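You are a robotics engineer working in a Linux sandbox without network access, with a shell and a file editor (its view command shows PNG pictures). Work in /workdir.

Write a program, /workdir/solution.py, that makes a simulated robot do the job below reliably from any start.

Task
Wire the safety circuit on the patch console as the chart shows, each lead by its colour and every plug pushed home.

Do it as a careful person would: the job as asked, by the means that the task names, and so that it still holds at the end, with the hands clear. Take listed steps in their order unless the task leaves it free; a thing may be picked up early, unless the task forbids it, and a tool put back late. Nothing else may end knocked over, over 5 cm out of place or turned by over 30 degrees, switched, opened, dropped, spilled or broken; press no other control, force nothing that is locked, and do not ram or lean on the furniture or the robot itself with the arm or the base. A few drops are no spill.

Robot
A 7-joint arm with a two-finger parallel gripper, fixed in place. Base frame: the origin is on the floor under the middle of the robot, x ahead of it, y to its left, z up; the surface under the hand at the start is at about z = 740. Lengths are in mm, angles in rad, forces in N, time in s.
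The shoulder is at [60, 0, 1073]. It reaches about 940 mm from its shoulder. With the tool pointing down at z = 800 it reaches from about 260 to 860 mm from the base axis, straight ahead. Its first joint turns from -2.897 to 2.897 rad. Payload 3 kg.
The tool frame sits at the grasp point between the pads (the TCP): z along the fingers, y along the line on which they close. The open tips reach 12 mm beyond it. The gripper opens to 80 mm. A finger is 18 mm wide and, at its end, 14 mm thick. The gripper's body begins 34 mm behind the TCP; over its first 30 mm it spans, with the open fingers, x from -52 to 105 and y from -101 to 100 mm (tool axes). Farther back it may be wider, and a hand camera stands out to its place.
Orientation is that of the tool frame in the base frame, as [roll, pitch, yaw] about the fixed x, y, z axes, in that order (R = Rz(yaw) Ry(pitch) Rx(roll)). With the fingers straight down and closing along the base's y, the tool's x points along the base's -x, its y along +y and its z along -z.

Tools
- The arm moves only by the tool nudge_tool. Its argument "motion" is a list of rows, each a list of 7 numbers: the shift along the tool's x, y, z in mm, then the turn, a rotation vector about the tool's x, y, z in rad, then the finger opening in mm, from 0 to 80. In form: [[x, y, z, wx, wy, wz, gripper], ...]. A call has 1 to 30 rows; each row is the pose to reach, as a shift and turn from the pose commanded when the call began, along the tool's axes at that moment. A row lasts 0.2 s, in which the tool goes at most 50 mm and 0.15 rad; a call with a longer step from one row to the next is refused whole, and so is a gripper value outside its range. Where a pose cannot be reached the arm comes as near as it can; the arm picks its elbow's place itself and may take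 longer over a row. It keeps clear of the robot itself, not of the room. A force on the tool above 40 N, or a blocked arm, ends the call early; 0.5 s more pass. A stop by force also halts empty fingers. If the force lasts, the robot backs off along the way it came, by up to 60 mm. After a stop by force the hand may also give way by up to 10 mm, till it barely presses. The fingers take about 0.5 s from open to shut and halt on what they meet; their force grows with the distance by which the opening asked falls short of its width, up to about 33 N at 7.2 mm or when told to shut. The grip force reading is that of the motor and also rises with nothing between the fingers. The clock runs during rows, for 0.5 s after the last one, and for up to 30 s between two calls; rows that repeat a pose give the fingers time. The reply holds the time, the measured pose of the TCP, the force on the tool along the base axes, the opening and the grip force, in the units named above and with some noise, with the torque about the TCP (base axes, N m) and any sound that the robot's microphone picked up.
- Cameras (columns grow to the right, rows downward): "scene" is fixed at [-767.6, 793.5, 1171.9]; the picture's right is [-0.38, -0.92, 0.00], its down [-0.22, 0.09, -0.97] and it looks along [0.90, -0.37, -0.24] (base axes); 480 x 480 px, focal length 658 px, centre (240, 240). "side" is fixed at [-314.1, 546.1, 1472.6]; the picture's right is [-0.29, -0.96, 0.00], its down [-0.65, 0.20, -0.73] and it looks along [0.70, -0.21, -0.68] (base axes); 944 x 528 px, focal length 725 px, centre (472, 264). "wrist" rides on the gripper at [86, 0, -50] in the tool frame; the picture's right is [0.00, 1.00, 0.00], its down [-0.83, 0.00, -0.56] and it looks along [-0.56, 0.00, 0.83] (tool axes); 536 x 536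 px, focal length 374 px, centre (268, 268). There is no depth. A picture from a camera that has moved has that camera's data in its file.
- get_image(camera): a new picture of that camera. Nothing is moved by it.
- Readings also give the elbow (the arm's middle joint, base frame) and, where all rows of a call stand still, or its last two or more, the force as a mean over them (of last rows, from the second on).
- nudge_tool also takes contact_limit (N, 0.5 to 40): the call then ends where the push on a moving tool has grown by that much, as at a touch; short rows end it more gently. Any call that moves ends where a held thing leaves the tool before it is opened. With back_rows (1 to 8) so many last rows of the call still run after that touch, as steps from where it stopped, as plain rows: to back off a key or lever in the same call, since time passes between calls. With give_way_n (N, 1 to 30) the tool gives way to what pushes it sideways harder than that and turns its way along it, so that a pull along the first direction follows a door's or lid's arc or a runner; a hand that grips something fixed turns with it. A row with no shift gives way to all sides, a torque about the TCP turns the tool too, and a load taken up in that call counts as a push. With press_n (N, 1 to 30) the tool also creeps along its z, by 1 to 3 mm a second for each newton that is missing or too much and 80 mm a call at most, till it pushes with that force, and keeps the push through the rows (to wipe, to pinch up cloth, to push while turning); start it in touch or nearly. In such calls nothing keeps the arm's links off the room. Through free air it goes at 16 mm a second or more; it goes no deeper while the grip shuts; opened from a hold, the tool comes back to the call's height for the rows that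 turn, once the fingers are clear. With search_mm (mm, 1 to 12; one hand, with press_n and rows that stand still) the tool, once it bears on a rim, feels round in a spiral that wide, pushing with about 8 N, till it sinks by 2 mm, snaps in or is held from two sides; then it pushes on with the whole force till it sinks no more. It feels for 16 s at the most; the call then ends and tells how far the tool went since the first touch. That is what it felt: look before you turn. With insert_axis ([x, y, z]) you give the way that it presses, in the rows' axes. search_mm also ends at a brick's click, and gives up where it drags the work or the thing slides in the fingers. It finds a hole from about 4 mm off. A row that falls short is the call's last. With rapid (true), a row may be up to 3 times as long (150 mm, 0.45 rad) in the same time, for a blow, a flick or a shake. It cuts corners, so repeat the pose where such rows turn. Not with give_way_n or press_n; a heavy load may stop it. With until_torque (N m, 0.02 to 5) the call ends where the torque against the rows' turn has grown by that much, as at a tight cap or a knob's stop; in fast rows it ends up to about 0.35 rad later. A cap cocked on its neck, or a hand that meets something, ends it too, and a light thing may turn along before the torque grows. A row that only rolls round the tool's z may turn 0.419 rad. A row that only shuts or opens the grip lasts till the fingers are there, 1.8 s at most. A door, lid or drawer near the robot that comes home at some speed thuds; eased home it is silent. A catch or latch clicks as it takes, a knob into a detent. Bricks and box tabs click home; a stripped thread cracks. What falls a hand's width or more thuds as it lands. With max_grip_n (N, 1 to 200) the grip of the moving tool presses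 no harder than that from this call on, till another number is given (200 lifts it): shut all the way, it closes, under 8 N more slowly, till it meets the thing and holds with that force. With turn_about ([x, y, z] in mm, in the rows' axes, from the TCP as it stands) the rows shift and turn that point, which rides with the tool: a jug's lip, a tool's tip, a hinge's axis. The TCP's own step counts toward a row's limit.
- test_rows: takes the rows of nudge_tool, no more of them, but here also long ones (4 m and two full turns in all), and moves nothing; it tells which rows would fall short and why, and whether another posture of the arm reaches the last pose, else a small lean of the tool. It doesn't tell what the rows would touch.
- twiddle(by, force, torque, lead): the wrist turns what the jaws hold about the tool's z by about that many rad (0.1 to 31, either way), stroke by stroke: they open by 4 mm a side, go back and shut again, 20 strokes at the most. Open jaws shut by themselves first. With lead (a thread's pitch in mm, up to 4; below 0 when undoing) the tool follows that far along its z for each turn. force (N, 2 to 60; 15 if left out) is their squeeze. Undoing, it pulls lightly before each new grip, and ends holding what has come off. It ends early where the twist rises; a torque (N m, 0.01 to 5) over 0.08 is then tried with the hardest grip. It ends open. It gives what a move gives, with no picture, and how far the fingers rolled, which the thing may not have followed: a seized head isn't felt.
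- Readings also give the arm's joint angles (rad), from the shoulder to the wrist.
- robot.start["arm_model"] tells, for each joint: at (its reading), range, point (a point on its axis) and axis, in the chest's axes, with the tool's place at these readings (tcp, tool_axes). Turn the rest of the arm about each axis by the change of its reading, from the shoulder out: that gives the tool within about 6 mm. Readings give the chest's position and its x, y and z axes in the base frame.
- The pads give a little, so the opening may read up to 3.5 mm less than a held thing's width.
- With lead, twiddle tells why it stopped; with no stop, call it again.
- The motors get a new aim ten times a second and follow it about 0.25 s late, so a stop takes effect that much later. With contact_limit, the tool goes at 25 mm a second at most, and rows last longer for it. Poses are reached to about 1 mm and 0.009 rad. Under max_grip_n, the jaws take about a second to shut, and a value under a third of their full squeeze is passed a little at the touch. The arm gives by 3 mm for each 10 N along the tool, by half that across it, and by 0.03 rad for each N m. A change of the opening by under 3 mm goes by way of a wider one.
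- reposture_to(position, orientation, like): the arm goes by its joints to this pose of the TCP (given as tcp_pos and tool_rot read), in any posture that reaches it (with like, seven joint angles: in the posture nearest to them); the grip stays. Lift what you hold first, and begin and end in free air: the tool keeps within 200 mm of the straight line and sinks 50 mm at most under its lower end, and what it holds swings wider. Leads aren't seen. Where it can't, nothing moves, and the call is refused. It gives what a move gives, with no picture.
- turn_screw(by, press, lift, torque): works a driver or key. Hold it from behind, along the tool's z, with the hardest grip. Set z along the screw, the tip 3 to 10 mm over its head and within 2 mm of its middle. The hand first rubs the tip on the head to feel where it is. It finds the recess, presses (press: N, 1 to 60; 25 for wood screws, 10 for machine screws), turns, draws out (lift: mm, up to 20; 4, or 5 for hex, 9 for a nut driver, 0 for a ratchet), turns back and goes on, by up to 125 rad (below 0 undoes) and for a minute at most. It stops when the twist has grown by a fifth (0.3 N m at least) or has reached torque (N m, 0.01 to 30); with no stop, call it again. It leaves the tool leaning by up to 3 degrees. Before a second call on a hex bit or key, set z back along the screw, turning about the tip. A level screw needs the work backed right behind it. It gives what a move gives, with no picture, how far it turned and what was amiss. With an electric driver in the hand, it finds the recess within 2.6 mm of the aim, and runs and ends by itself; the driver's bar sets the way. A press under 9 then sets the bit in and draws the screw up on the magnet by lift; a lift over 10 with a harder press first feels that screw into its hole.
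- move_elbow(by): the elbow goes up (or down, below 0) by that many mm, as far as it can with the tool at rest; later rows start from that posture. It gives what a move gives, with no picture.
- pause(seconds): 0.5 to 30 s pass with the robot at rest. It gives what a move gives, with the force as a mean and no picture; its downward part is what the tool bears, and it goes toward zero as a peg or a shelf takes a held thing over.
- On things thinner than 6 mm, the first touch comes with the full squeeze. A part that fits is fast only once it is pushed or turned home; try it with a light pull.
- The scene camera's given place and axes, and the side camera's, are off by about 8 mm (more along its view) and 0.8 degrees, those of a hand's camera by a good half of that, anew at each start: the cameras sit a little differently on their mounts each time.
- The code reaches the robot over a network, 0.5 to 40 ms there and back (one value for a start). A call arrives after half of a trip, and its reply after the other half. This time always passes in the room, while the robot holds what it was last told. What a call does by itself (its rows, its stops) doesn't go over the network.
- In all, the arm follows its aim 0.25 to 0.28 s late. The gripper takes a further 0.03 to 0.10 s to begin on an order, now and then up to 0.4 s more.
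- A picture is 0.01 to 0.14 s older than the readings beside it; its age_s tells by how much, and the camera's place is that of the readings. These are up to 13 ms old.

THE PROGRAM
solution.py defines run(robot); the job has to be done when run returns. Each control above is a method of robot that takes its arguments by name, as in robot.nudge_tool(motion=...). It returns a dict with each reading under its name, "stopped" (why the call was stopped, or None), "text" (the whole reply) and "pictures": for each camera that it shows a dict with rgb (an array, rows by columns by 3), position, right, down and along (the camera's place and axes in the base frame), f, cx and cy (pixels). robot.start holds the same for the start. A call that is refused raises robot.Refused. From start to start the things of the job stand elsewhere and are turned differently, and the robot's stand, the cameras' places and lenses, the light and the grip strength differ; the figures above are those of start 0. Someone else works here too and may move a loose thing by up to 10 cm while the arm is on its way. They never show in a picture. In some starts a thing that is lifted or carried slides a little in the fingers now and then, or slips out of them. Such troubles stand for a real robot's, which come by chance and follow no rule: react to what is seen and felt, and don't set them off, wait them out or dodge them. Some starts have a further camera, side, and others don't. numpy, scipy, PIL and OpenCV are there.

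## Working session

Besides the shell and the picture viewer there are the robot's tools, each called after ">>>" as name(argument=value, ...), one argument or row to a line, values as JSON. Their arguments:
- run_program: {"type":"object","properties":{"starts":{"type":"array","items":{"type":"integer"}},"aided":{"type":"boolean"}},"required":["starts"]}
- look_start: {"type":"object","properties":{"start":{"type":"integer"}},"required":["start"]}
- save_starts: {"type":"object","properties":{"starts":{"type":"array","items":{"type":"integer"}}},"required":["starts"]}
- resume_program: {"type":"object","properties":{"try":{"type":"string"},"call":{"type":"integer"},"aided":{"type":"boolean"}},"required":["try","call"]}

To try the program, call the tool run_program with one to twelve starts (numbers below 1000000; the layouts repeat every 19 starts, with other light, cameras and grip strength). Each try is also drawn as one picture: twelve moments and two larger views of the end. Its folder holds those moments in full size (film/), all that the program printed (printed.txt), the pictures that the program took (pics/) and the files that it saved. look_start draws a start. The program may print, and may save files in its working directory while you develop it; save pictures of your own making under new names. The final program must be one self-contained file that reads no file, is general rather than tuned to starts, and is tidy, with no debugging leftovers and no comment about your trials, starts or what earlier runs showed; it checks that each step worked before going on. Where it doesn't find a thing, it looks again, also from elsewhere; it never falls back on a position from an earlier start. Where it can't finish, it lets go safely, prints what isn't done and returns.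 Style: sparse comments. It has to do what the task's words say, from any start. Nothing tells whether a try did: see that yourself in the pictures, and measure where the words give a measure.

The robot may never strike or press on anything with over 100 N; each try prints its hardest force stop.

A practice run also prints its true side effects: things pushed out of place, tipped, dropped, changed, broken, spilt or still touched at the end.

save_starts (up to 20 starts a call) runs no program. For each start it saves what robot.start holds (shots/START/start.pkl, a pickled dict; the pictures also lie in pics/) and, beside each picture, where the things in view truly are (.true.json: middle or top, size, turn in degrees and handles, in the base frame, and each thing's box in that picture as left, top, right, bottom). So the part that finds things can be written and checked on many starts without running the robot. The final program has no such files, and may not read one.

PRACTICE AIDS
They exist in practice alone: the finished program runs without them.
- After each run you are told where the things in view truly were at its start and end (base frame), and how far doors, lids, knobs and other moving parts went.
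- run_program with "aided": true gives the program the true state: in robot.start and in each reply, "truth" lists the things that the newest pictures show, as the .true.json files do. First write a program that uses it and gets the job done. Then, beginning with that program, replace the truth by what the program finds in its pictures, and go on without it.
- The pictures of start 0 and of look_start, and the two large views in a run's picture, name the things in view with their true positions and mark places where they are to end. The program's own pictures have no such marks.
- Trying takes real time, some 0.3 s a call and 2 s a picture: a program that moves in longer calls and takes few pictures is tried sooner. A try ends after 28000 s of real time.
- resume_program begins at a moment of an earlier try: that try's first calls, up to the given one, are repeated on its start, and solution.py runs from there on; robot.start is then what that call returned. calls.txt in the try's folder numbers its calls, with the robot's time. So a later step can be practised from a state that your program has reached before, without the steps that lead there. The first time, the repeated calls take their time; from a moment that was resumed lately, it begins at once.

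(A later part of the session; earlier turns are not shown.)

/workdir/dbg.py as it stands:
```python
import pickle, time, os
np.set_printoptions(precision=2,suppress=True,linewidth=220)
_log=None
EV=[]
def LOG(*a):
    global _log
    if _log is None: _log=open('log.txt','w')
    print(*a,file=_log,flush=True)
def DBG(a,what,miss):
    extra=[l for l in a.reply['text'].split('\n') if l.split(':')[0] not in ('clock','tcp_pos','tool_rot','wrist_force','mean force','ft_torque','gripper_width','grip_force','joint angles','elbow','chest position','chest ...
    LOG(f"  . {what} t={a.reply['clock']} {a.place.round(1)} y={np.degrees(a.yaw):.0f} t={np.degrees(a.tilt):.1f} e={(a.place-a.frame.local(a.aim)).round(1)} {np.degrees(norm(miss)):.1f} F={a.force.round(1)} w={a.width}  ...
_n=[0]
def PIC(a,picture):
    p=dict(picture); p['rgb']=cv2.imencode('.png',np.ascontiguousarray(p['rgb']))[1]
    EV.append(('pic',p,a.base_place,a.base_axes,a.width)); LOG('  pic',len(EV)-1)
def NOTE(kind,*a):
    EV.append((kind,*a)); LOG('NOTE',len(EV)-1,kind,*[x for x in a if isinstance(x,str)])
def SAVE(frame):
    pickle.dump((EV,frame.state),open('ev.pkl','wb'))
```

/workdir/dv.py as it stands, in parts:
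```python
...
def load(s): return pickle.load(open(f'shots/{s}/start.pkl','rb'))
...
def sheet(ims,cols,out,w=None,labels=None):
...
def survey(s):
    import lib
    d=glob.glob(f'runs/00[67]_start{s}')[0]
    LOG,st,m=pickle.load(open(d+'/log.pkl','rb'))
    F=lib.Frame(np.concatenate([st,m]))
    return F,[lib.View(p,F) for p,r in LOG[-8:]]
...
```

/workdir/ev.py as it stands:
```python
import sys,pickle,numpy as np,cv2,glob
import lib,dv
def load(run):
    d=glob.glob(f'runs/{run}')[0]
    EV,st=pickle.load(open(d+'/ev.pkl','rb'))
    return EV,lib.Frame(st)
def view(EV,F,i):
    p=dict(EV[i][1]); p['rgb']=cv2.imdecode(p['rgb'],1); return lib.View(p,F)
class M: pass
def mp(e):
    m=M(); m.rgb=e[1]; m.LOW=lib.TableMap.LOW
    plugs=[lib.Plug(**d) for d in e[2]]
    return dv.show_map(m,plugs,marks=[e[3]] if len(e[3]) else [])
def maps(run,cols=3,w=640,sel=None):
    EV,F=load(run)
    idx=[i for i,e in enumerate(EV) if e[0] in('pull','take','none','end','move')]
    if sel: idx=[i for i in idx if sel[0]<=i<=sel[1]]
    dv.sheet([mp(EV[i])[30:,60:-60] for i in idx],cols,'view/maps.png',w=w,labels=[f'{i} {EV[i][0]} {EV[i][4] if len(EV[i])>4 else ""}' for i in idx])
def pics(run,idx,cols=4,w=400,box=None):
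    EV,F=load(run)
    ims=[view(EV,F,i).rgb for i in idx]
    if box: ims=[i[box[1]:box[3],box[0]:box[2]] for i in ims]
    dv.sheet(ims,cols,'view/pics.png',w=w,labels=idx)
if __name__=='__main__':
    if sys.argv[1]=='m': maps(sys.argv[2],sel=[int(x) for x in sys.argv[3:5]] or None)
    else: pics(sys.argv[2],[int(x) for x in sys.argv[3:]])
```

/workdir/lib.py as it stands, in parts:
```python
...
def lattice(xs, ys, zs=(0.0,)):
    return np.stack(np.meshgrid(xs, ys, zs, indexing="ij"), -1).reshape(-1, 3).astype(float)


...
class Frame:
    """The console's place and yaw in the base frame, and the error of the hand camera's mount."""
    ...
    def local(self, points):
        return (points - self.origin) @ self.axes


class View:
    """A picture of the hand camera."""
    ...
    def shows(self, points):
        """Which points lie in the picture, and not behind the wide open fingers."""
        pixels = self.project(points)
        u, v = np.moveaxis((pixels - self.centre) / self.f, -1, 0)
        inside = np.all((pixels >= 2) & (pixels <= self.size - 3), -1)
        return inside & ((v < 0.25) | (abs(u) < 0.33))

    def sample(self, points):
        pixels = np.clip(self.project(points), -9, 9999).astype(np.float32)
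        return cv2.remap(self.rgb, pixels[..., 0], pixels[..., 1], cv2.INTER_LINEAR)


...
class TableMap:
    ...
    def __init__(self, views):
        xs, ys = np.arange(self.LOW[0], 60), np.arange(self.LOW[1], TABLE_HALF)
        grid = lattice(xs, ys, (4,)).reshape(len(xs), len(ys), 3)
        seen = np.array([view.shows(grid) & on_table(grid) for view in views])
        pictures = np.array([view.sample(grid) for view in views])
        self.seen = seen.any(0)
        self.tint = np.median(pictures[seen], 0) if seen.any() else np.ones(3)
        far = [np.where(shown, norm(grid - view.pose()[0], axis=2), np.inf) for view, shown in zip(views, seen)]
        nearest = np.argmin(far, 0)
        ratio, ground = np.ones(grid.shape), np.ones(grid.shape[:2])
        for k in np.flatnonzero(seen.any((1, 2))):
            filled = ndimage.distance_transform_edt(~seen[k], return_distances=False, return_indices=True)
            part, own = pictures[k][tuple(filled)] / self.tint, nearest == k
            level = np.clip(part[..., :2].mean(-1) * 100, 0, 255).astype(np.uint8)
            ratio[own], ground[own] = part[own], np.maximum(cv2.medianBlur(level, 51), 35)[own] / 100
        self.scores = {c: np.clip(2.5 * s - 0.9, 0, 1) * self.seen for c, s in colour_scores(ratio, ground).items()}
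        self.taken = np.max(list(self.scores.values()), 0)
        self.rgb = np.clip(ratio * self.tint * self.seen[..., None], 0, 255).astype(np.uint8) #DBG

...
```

View /workdir/view/a.png

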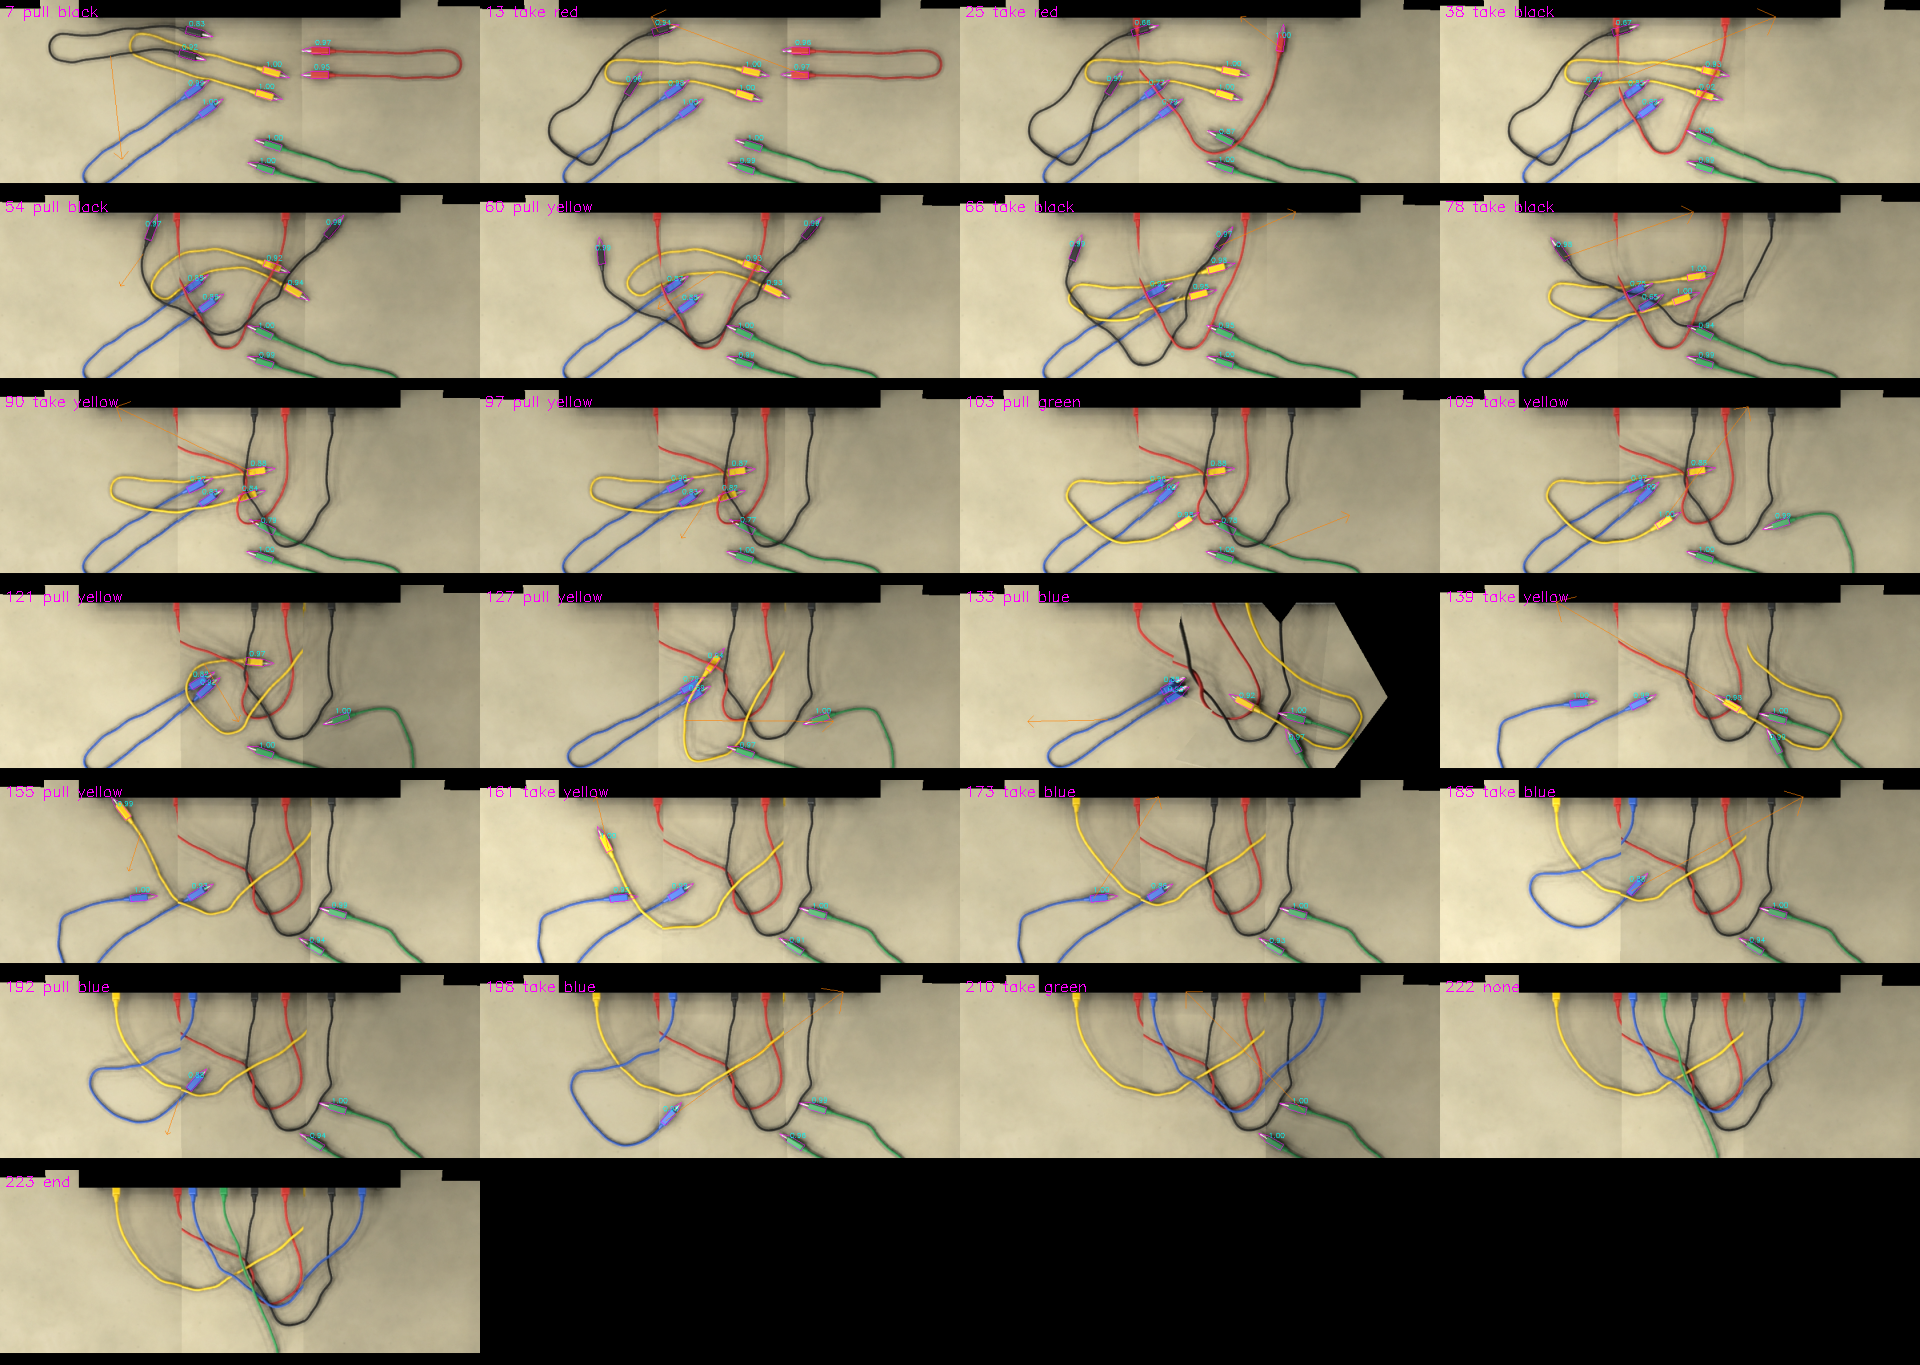

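View /workdir/view/b.png

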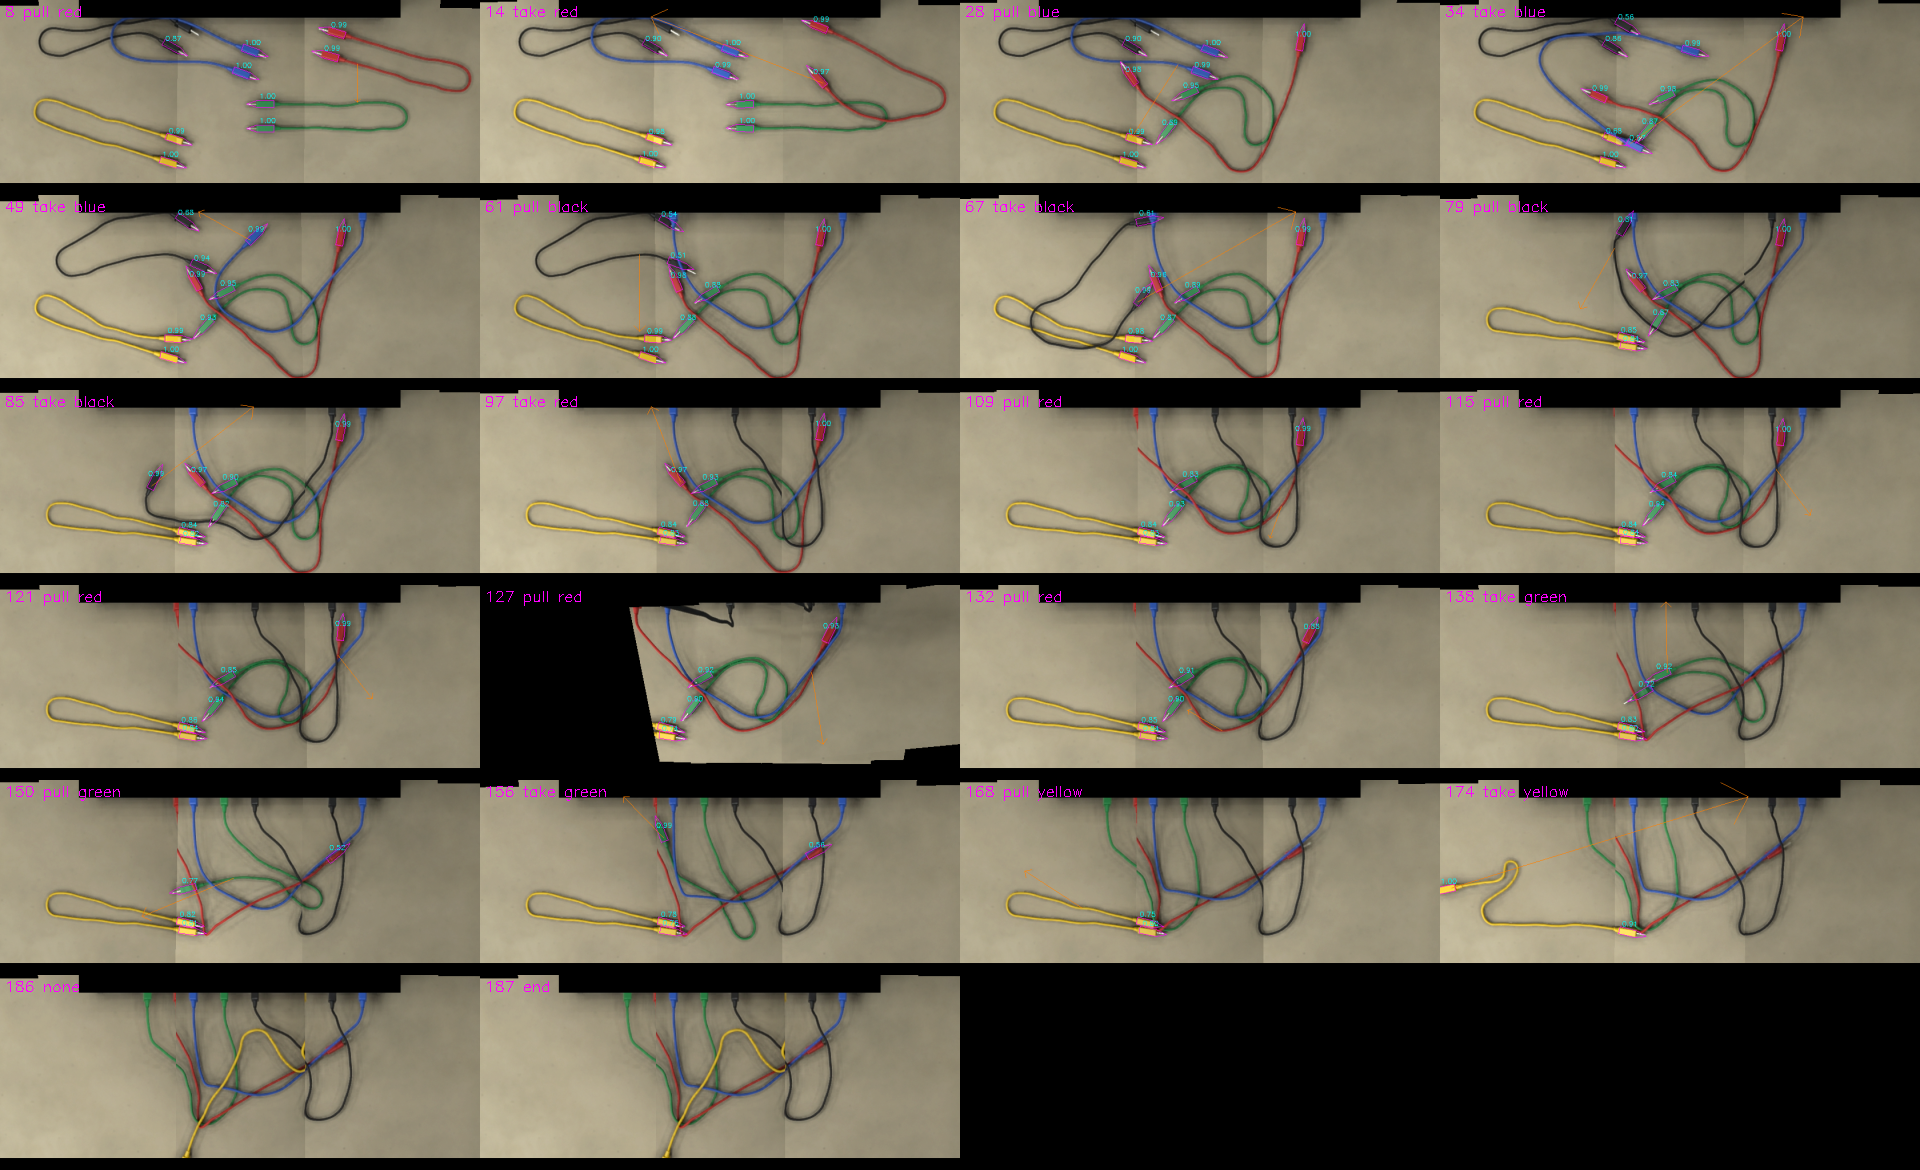

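```bash
cd /workdir && cat > v12.py <<'EOF'
from dv import *
from lib import *
ims=[]
K=(0,3,7,8,4,15)
for s in K:
    F,V=survey(s); S=load(s)
    xs,ys=np.arange(450,-450,-2.5),np.arange(900,-900,-2.5)
    g=lattice(xs,ys).reshape(len(xs),len(ys),3)
    F2=Frame(np.concatenate([F.state[:4],np.zeros(6)]))
    v=View(S['pictures']['scene'],F2); im=v.sample(g).copy()
    for w in V[4:7]:
        m=w.shows(g); im[m]=w.sample(g)[m]
    for y in range(-800,801,200): cv2.putText(im,str(y),(int((900-y)/2.5)-10,350),0,0.35,(255,255,0),1); cv2.line(im,(int((900-y)/2.5),320),(int((900-y)/2.5),335),(255,255,0),1)
    b=F.local(np.array([0,0,740.]))
    for r in (380,820): cv2.circle(im,(int((900-b[1])/2.5),int((450-b[0])/2.5)),int(r/2.5),(0,255,255),1)
    ims.append(im)
sheet(ims,2,'view/a.png',labels=K)
EOF
python v12.py
```

```text
(no output)
```

View /workdir/view/a.png

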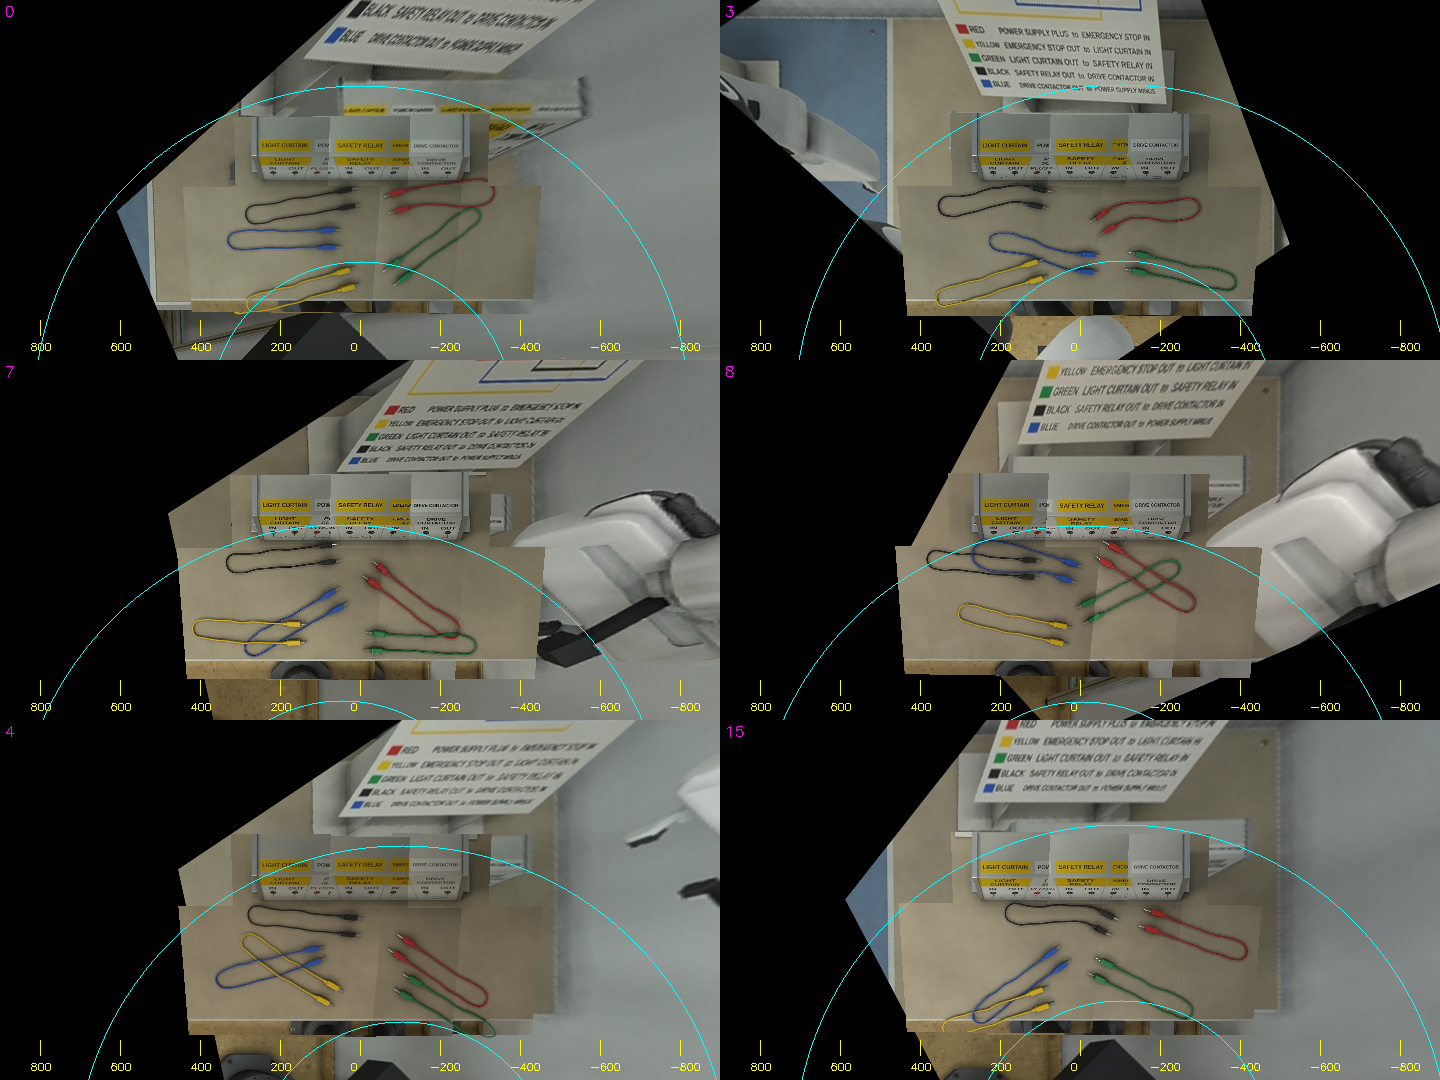

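```bash
cd /workdir && cat > ih.py <<'EOF'
import ev,dv,numpy as np,lib
def cases(run):
    EV,F=ev.load(run); out=[]
    for i,e in enumerate(EV):
        if e[0]=='take':
            j=i+1; seq=[]
            while j<len(EV) and EV[j][0] not in('take','pull','end','none','relay'): seq.append(j); j+=1
            kinds=[EV[k][0] for k in seq]
            if 'pushed' not in kinds: continue
            r=kinds.index('refined'); pics=[k for k in seq[r:kinds.index('pushed')] if EV[k][0]=='pic']
            res='ok'
            if 'search' in kinds: res='search'
            if kinds.count('pushed')>1: res+='+regrip'
            if 'trouble' in kinds: res+='+FAIL'
            out.append((run,e[4],pics,res,EV,F))
    return out
if __name__=='__main__':
    C=[c for s in (0,1,7,8,11,13) for c in cases(f'009_start{s}')]
    import collections; print(collections.Counter(c[3] for c in C))
    bad=[c for c in C if c[3]!='ok'][:12]
    ims=[];lab=[]
    for c in bad:
        for k in c[2][:5]:
            ims.append(ev.view(c[4],c[5],k).rgb[335:455,208:328]); lab.append(f'{c[0][9:]}:{k} {c[3][:1]}{"F" if "FAIL" in c[3] else ""} z{c[5].local(c[4][k][2])[2]:.0f}')
    dv.sheet(ims,10,'view/a.png',w=192,labels=lab)
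EOF
python ih.py
```

```text
Counter({'ok': 44, 'search': 5, 'search+regrip': 4, 'search+FAIL': 2, 'search+regrip+FAIL': 2, 'ok+regrip+FAIL': 1})
```

View /workdir/view/a.png

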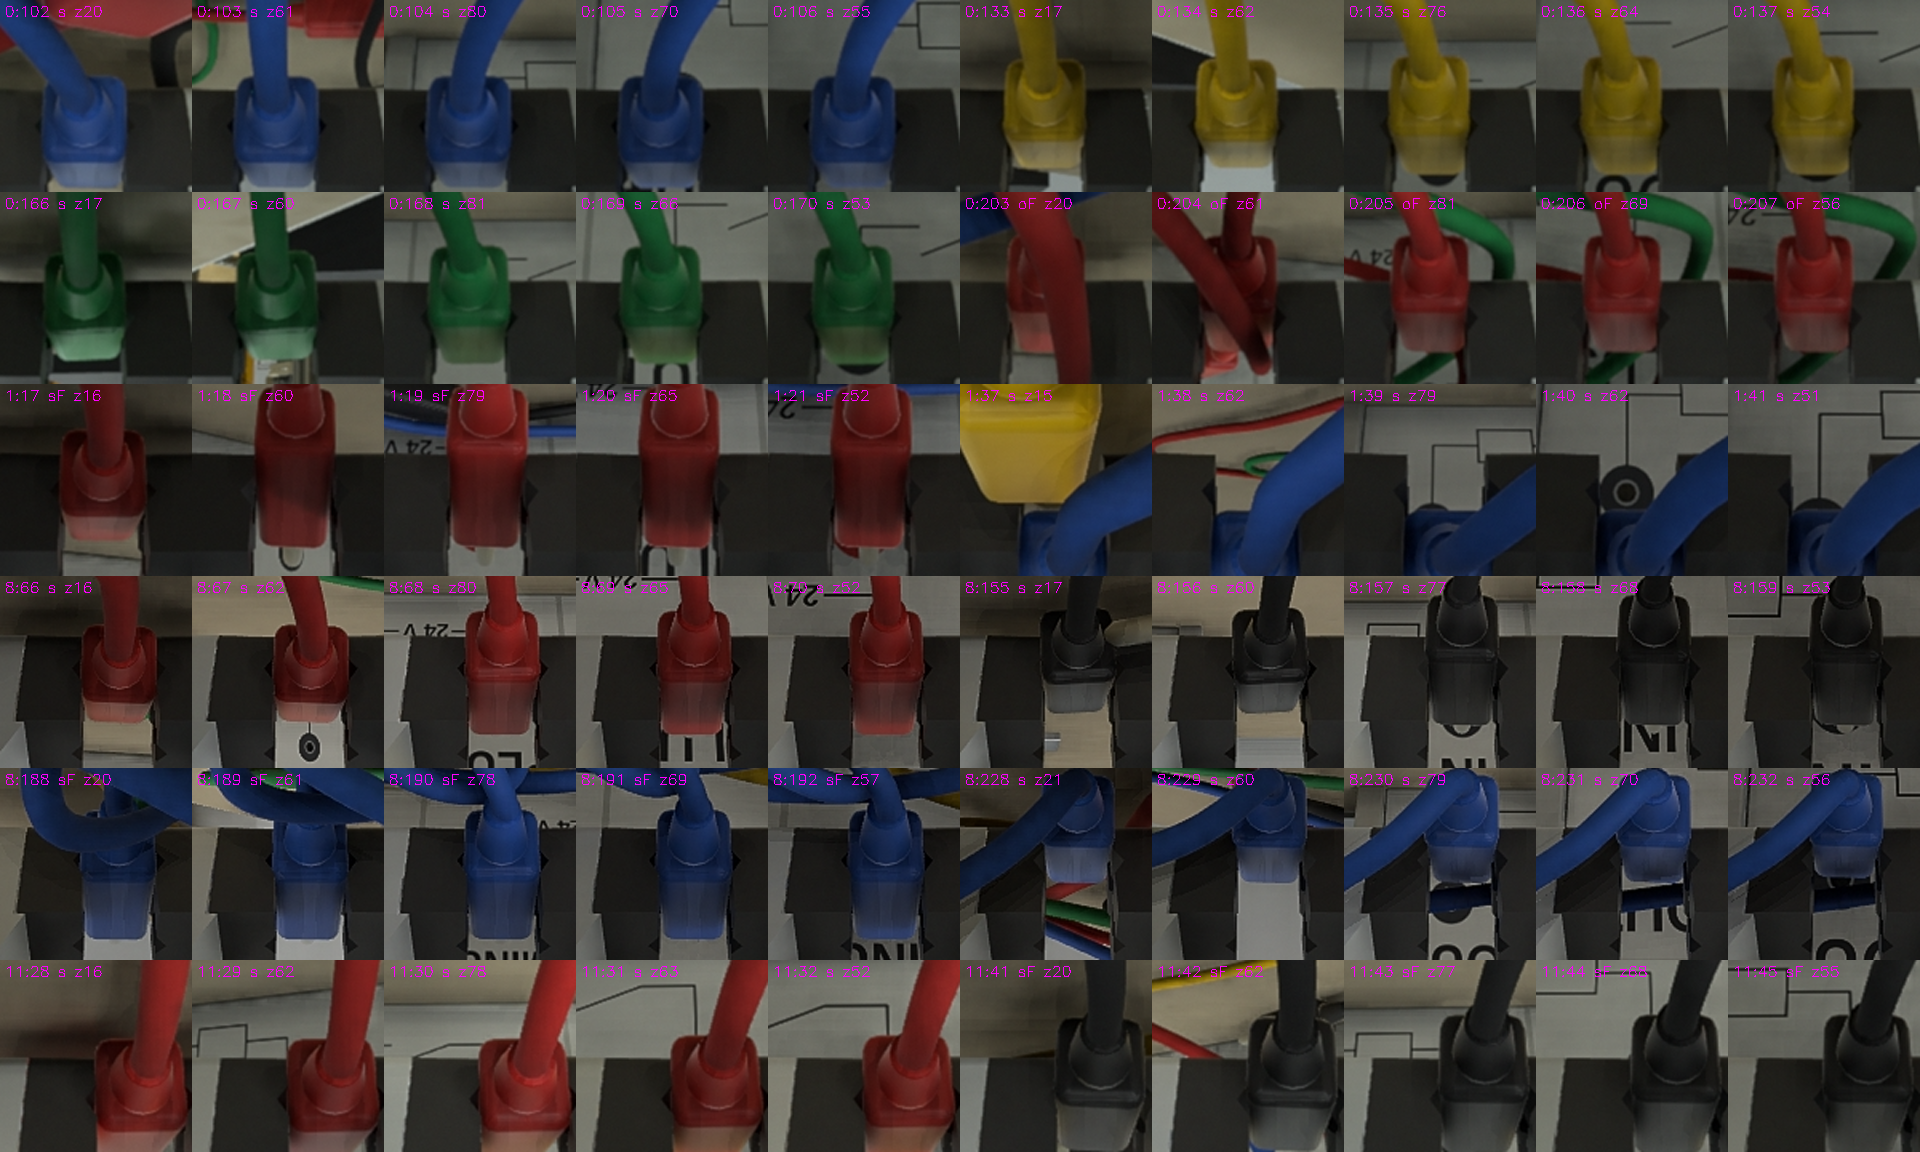

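```bash
cd /workdir; cat mk.sh; wc -l src/*.py dbg.py; cat src/00_head.py src/10_view.py src/20_console.py
```

```text
#!/bin/bash
cd /workdir
(cat src/[0-9]*.py; echo; echo "def DBG(*a): pass"; echo "LOG=PIC=NOTE=SAVE=DBG") > lib.py
cat src/[0-9]*.py dbg.py $1 > solution.py
   69 src/00_head.py
   58 src/10_view.py
  127 src/20_console.py
  183 src/30_table.py
  158 src/40_arm.py
  187 src/50_plan.py
  289 src/60_job.py
   19 dbg.py
 1090 total
"""Wire the patch console as its chart shows.

Lengths are in mm and angles in rad. Once the console is found, all places are in its frame:
the origin is on the table under the middle of the face, x runs into the face, y left, z up.
"""
import itertools
from dataclasses import dataclass, replace
from functools import partial

import cv2
import numpy as np
from scipy import ndimage
from scipy.optimize import least_squares, minimize
from scipy.spatial.transform import Rotation

rad = np.radians
norm = np.linalg.norm
AHEAD, LEFT, UP = np.eye(3)

COLOURS = ("red", "yellow", "green", "black", "blue")
TABLE_Z, TABLE_DEPTH, TABLE_HALF = 740.0, 292.0, 480.0
CONSOLE_HALF, CONSOLE_DEPTH, CONSOLE_TOP = 256.0, 90.0, 104.0
PITCH, SOCKET_Z, RING, RING_Z = 48.0, 42.0, 7.0, 41.4
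SOCKETS = np.array([[0.0, (4.5 - i) * PITCH, SOCKET_Z] for i in range(10)])
RINGS = SOCKETS + (RING_Z - SOCKET_Z) * UP
# A plug's own frame has its origin in the middle of the body and x along the pin.
BODY_HALF, BODY_SIDE, PIN, SLEEVE, CABLE = 15.0, 6.0, 18.0, 11.0, 500.0


def wrap(angle):
    return (angle + np.pi) % (2 * np.pi) - np.pi


def heading(yaw):
    return np.stack([np.cos(yaw), np.sin(yaw), np.zeros_like(yaw, float)], -1)


def azimuth(v):
    return np.arctan2(v[..., 1], v[..., 0])


def turn(vector):
    return cv2.Rodrigues(np.asarray(vector, float))[0]


def turn_vector(matrix):
    return Rotation.from_matrix(matrix).as_rotvec()


def hand(yaw, tilt):
    """Tool axes with the camera behind and the fingers leaning forward, towards yaw."""
    z = heading(yaw) * np.sin(tilt) - UP * np.cos(tilt)
    x = -heading(yaw) * np.cos(tilt) - UP * np.sin(tilt)
    return np.column_stack([x, heading(yaw + np.pi / 2), z])


def at_height(place, z):
    return np.array([place[0], place[1], z], float)


def lattice(xs, ys, zs=(0.0,)):
    return np.stack(np.meshgrid(xs, ys, zs, indexing="ij"), -1).reshape(-1, 3).astype(float)


def disc(radius):
    size = 2 * max(1, int(round(radius))) + 1
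    return cv2.getStructuringElement(cv2.MORPH_ELLIPSE, (size, size))


class Frame:
    """The console's place and yaw in the base frame, and the error of the hand camera's mount."""

    def __init__(self, state=(0, 0, TABLE_Z, 0, 0, 0, 0, 0, 0, 0)):
        self.set(state)

    def set(self, state):
        self.state = np.array(state, float)
        self.origin, self.yaw = self.state[:3], self.state[3]
        self.axes = turn(self.yaw * UP)
        self.camera_shift, self.camera_turn = self.state[4:7], turn(self.state[7:])

    def base(self, points):
        return self.origin + points @ self.axes.T

    def local(self, points):
        return (points - self.origin) @ self.axes


class View:
    """A picture of the hand camera."""

    def __init__(self, picture, frame):
        self.rgb = np.ascontiguousarray(picture["rgb"])
        self.given_place = np.array(picture["position"], float)
        axes = np.column_stack([picture["right"], picture["down"], picture["along"]])
        self.given_axes = Rotation.from_matrix(axes).as_matrix()
        self.f = float(picture["f"])
        self.centre = np.array([picture["cx"], picture["cy"]]) - 0.5
        self.size = np.array(self.rgb.shape[1::-1])
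        self.frame = frame

    def pose(self, frame=None):
        frame = frame or self.frame
        place = frame.local(self.given_place + self.given_axes @ frame.camera_shift)
        return place, frame.axes.T @ self.given_axes @ frame.camera_turn

    def project(self, points, frame=None):
        place, axes = self.pose(frame)
        q = (points - place) @ axes
        return q[..., :2] / np.maximum(q[..., 2:], 1e-3) * self.f + self.centre

    def rays(self, pixels):
        flat = (np.asarray(pixels, float) - self.centre) / self.f
        return np.concatenate([flat, np.ones_like(flat[..., :1])], -1) @ self.pose()[1].T

    def shows(self, points):
        """Which points lie in the picture, and not behind the wide open fingers."""
        pixels = self.project(points)
        u, v = np.moveaxis((pixels - self.centre) / self.f, -1, 0)
        inside = np.all((pixels >= 2) & (pixels <= self.size - 3), -1)
        return inside & ((v < 0.25) | (abs(u) < 0.33))

    def sample(self, points):
        pixels = np.clip(self.project(points), -9, 9999).astype(np.float32)
        return cv2.remap(self.rgb, pixels[..., 0], pixels[..., 1], cv2.INTER_LINEAR)


def round_spots(view, contrast, thinnest):
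    """Centre pixel and the two half axes of each compact spot of ink."""
    grey = view.rgb.min(2)
    paper = cv2.morphologyEx(grey, cv2.MORPH_CLOSE, disc(14))
    ink = cv2.morphologyEx((grey < contrast * paper).astype(np.uint8), cv2.MORPH_OPEN, disc(thinnest))
    for outline in cv2.findContours(ink, cv2.RETR_EXTERNAL, cv2.CHAIN_APPROX_NONE)[0]:
        m = cv2.moments(outline)
        if m["m00"] >= max(6, 0.82 * cv2.contourArea(cv2.convexHull(outline))):
            spread = np.linalg.eigvalsh([[m["mu20"], m["mu11"]], [m["mu11"], m["mu02"]]]) / m["m00"]
            yield np.array([m["m10"], m["m01"]]) / m["m00"], 2 * np.sqrt(np.maximum(spread, 0)) + 0.5


def socket_row(view):
    """The longest evenly spaced row of rings: count, span in pitches, middle, yaw into the face."""
    camera, spots = view.pose()[0], []
    for pixel, half_axes in round_spots(view, 0.62, 1):
        ray = view.rays(pixel)
        depth = (RING_Z - camera[2]) / min(ray[2], -1e-3)
        short, long = half_axes * depth / view.f
        if 0.7 * RING < long < 1.5 * RING and short > 0.35 * RING:
            spots.append(camera + ray * depth)
    best = (0, 0, None, None)
    for a, b in itertools.combinations(spots, 2):
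        steps = round(norm(b - a) / PITCH)
        if not 3 <= steps < len(RINGS) or abs(norm(b - a) / steps / PITCH - 1) > 0.035:
            continue
        marks = np.linspace(a, b, steps + 1)
        count = int((norm(marks[:, None] - spots, axis=2).min(1) < 4).sum())
        if count > best[0]:
            facing = np.cross(UP, b - a)
            best = (count, steps, (a + b) / 2, azimuth(facing * np.sign(facing @ (a - camera))))
    return best


def peak(scores):
    """Column and row of the highest score to a fraction of a pixel, or None on the border."""
    y, x = np.unravel_index(scores.argmax(), scores.shape)
    if not (0 < y < scores.shape[0] - 1 and 0 < x < scores.shape[1] - 1):
        return None
    offsets = [(a - c) / (2 * (a - 2 * b + c) - 1e-9) for a, b, c in (scores[y, x - 1:x + 2], scores[y - 1:y + 2, x])]
    return np.array([x, y]) + offsets


def find_ring(view, ring, reach, step=0.25):
    """The pixel of a socket's ring, looked for within reach of its expected place."""
    g = np.arange(-9 - reach, 9 + reach + step / 2, step)
    patch = ring + g[None, :, None] * LEFT + g[:, None, None] * UP
    if not view.shows(patch[::len(g) - 1, ::len(g) - 1]).all():
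        return None
    g = np.arange(-9, 9 + step / 2, step)
    r = np.hypot(g[None], g[:, None])
    template = np.clip((r - RING) * 1.5 + 0.5, 0, 1) + 0.35 * np.exp(-((r - 2.7) / 0.7) ** 2)
    grey = view.sample(patch).min(2).astype(np.float32)
    scores = cv2.matchTemplate(grey, template.astype(np.float32), cv2.TM_CCOEFF_NORMED)
    at = peak(scores)
    if at is None or scores.max() < 0.82:
        return None
    return view.project(ring + np.array([0, *(at * step - reach)]))


def calibrate(frame, views):
    """Fit the frame to the rings in the views; True if enough of them were seen and agree."""
    def misses(state):
        trial = Frame(state)
        rows = [(state[2:3] - TABLE_Z) / 0.5, state[4:7] / 4.0, state[7:] / 0.01]
        for view, rings, pixels in sightings:
            miss = view.project(rings, trial) - pixels
            rows += [miss.mean(0) / 0.35, (miss - miss.mean(0)).ravel() / 0.2]
        return np.concatenate(rows)

    for reach in (18, 10, 4, 2):
        sightings = []
        for view in views:
            found = [(ring, find_ring(view, ring, reach)) for ring in RINGS]
            found = [(ring, pixel) for ring, pixel in found if pixel is not None]
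            if found:
                sightings.append((view, *map(np.array, zip(*found))))
        fit = least_squares(misses, frame.state, loss="soft_l1", x_scale="jac")
        frame.set(fit.x)
    seen = {tuple(ring) for _, rings, _ in sightings for ring in rings}
    return len(sightings) >= 4 and len(seen) == len(RINGS) and np.median(abs(fit.fun)) < 1


# The leads' hues, in a picture that has been divided by the table's colour.
HUES = {"red": (0.68, -0.37, -0.31), "yellow": (0.32, 0.20, -0.52),
        "green": (-0.37, 0.34, 0.03), "blue": (-0.49, -0.20, 0.69)}


def colour_scores(ratio, ground, fringe=1):
    """For each colour, about 1 where the picture has it and 0 on a ground of the given brightness."""
    level = ratio.mean(-1)
    chroma = (ratio - level[..., None]) / (level[..., None] + 0.1)
    scores = {}
    for colour, hue in HUES.items():
        along = chroma @ hue / norm(hue)
        across = np.sqrt(np.maximum((chroma ** 2).sum(-1) - along ** 2, 0))
        scores[colour] = np.clip((along - 0.6 * across) / norm(hue), 0, 1)
    # Black plastic is bluer than a shadow on the table.
    darkness = 1 - ratio[..., :2].mean(-1) / ground
    cool = np.clip(chroma[..., 2] - chroma[..., 0], -0.2, 0.2)
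    coloured = cv2.dilate(np.clip(3 * np.max(list(scores.values()), 0) - 1.2, 0, 1), disc(fringe))
    scores["black"] = np.clip(0.56 + 2 * (darkness + 2 * cool - 0.66), 0, 1) * (1 - coloured)
    return scores


def read_chart(view):
    """The colours of the chart's ten terminal dots from left to right, or None."""
    count = len(SOCKETS)
    spots = np.array([pixel for pixel, (short, long) in round_spots(view, 0.72, 2)
                      if long < 12 and long < 1.9 * short]).reshape(-1, 2)
    smooth = cv2.blur(view.rgb, (3, 3)).astype(float)
    scores = colour_scores(smooth / np.maximum(cv2.dilate(smooth, disc(9)), 1), 1.0)
    even = np.linspace(0, 1, count)
    for a, b in itertools.permutations(spots, 2):
        if view.rays(a)[1] - view.rays(b)[1] < 0.25 or abs(a[1] - b[1]) > 0.5 * abs(a[0] - b[0]):
            continue
        for skew in np.linspace(-0.4, 0.4, 17):
            marks = a + np.outer(even * (1 + skew) / (1 + skew * even), b - a)
            gaps = norm(marks[:, None] - spots, axis=2)
            if gaps.min(1).max() < 0.008 * norm(b - a) + 1:
                dots = spots[gaps.argmin(1)].round().astype(int)
                colours = [max(COLOURS, key=lambda c: scores[c][v, u]) for u, v in dots]
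                if sorted(colours) == sorted(2 * COLOURS):
                    return colours
    return None
```

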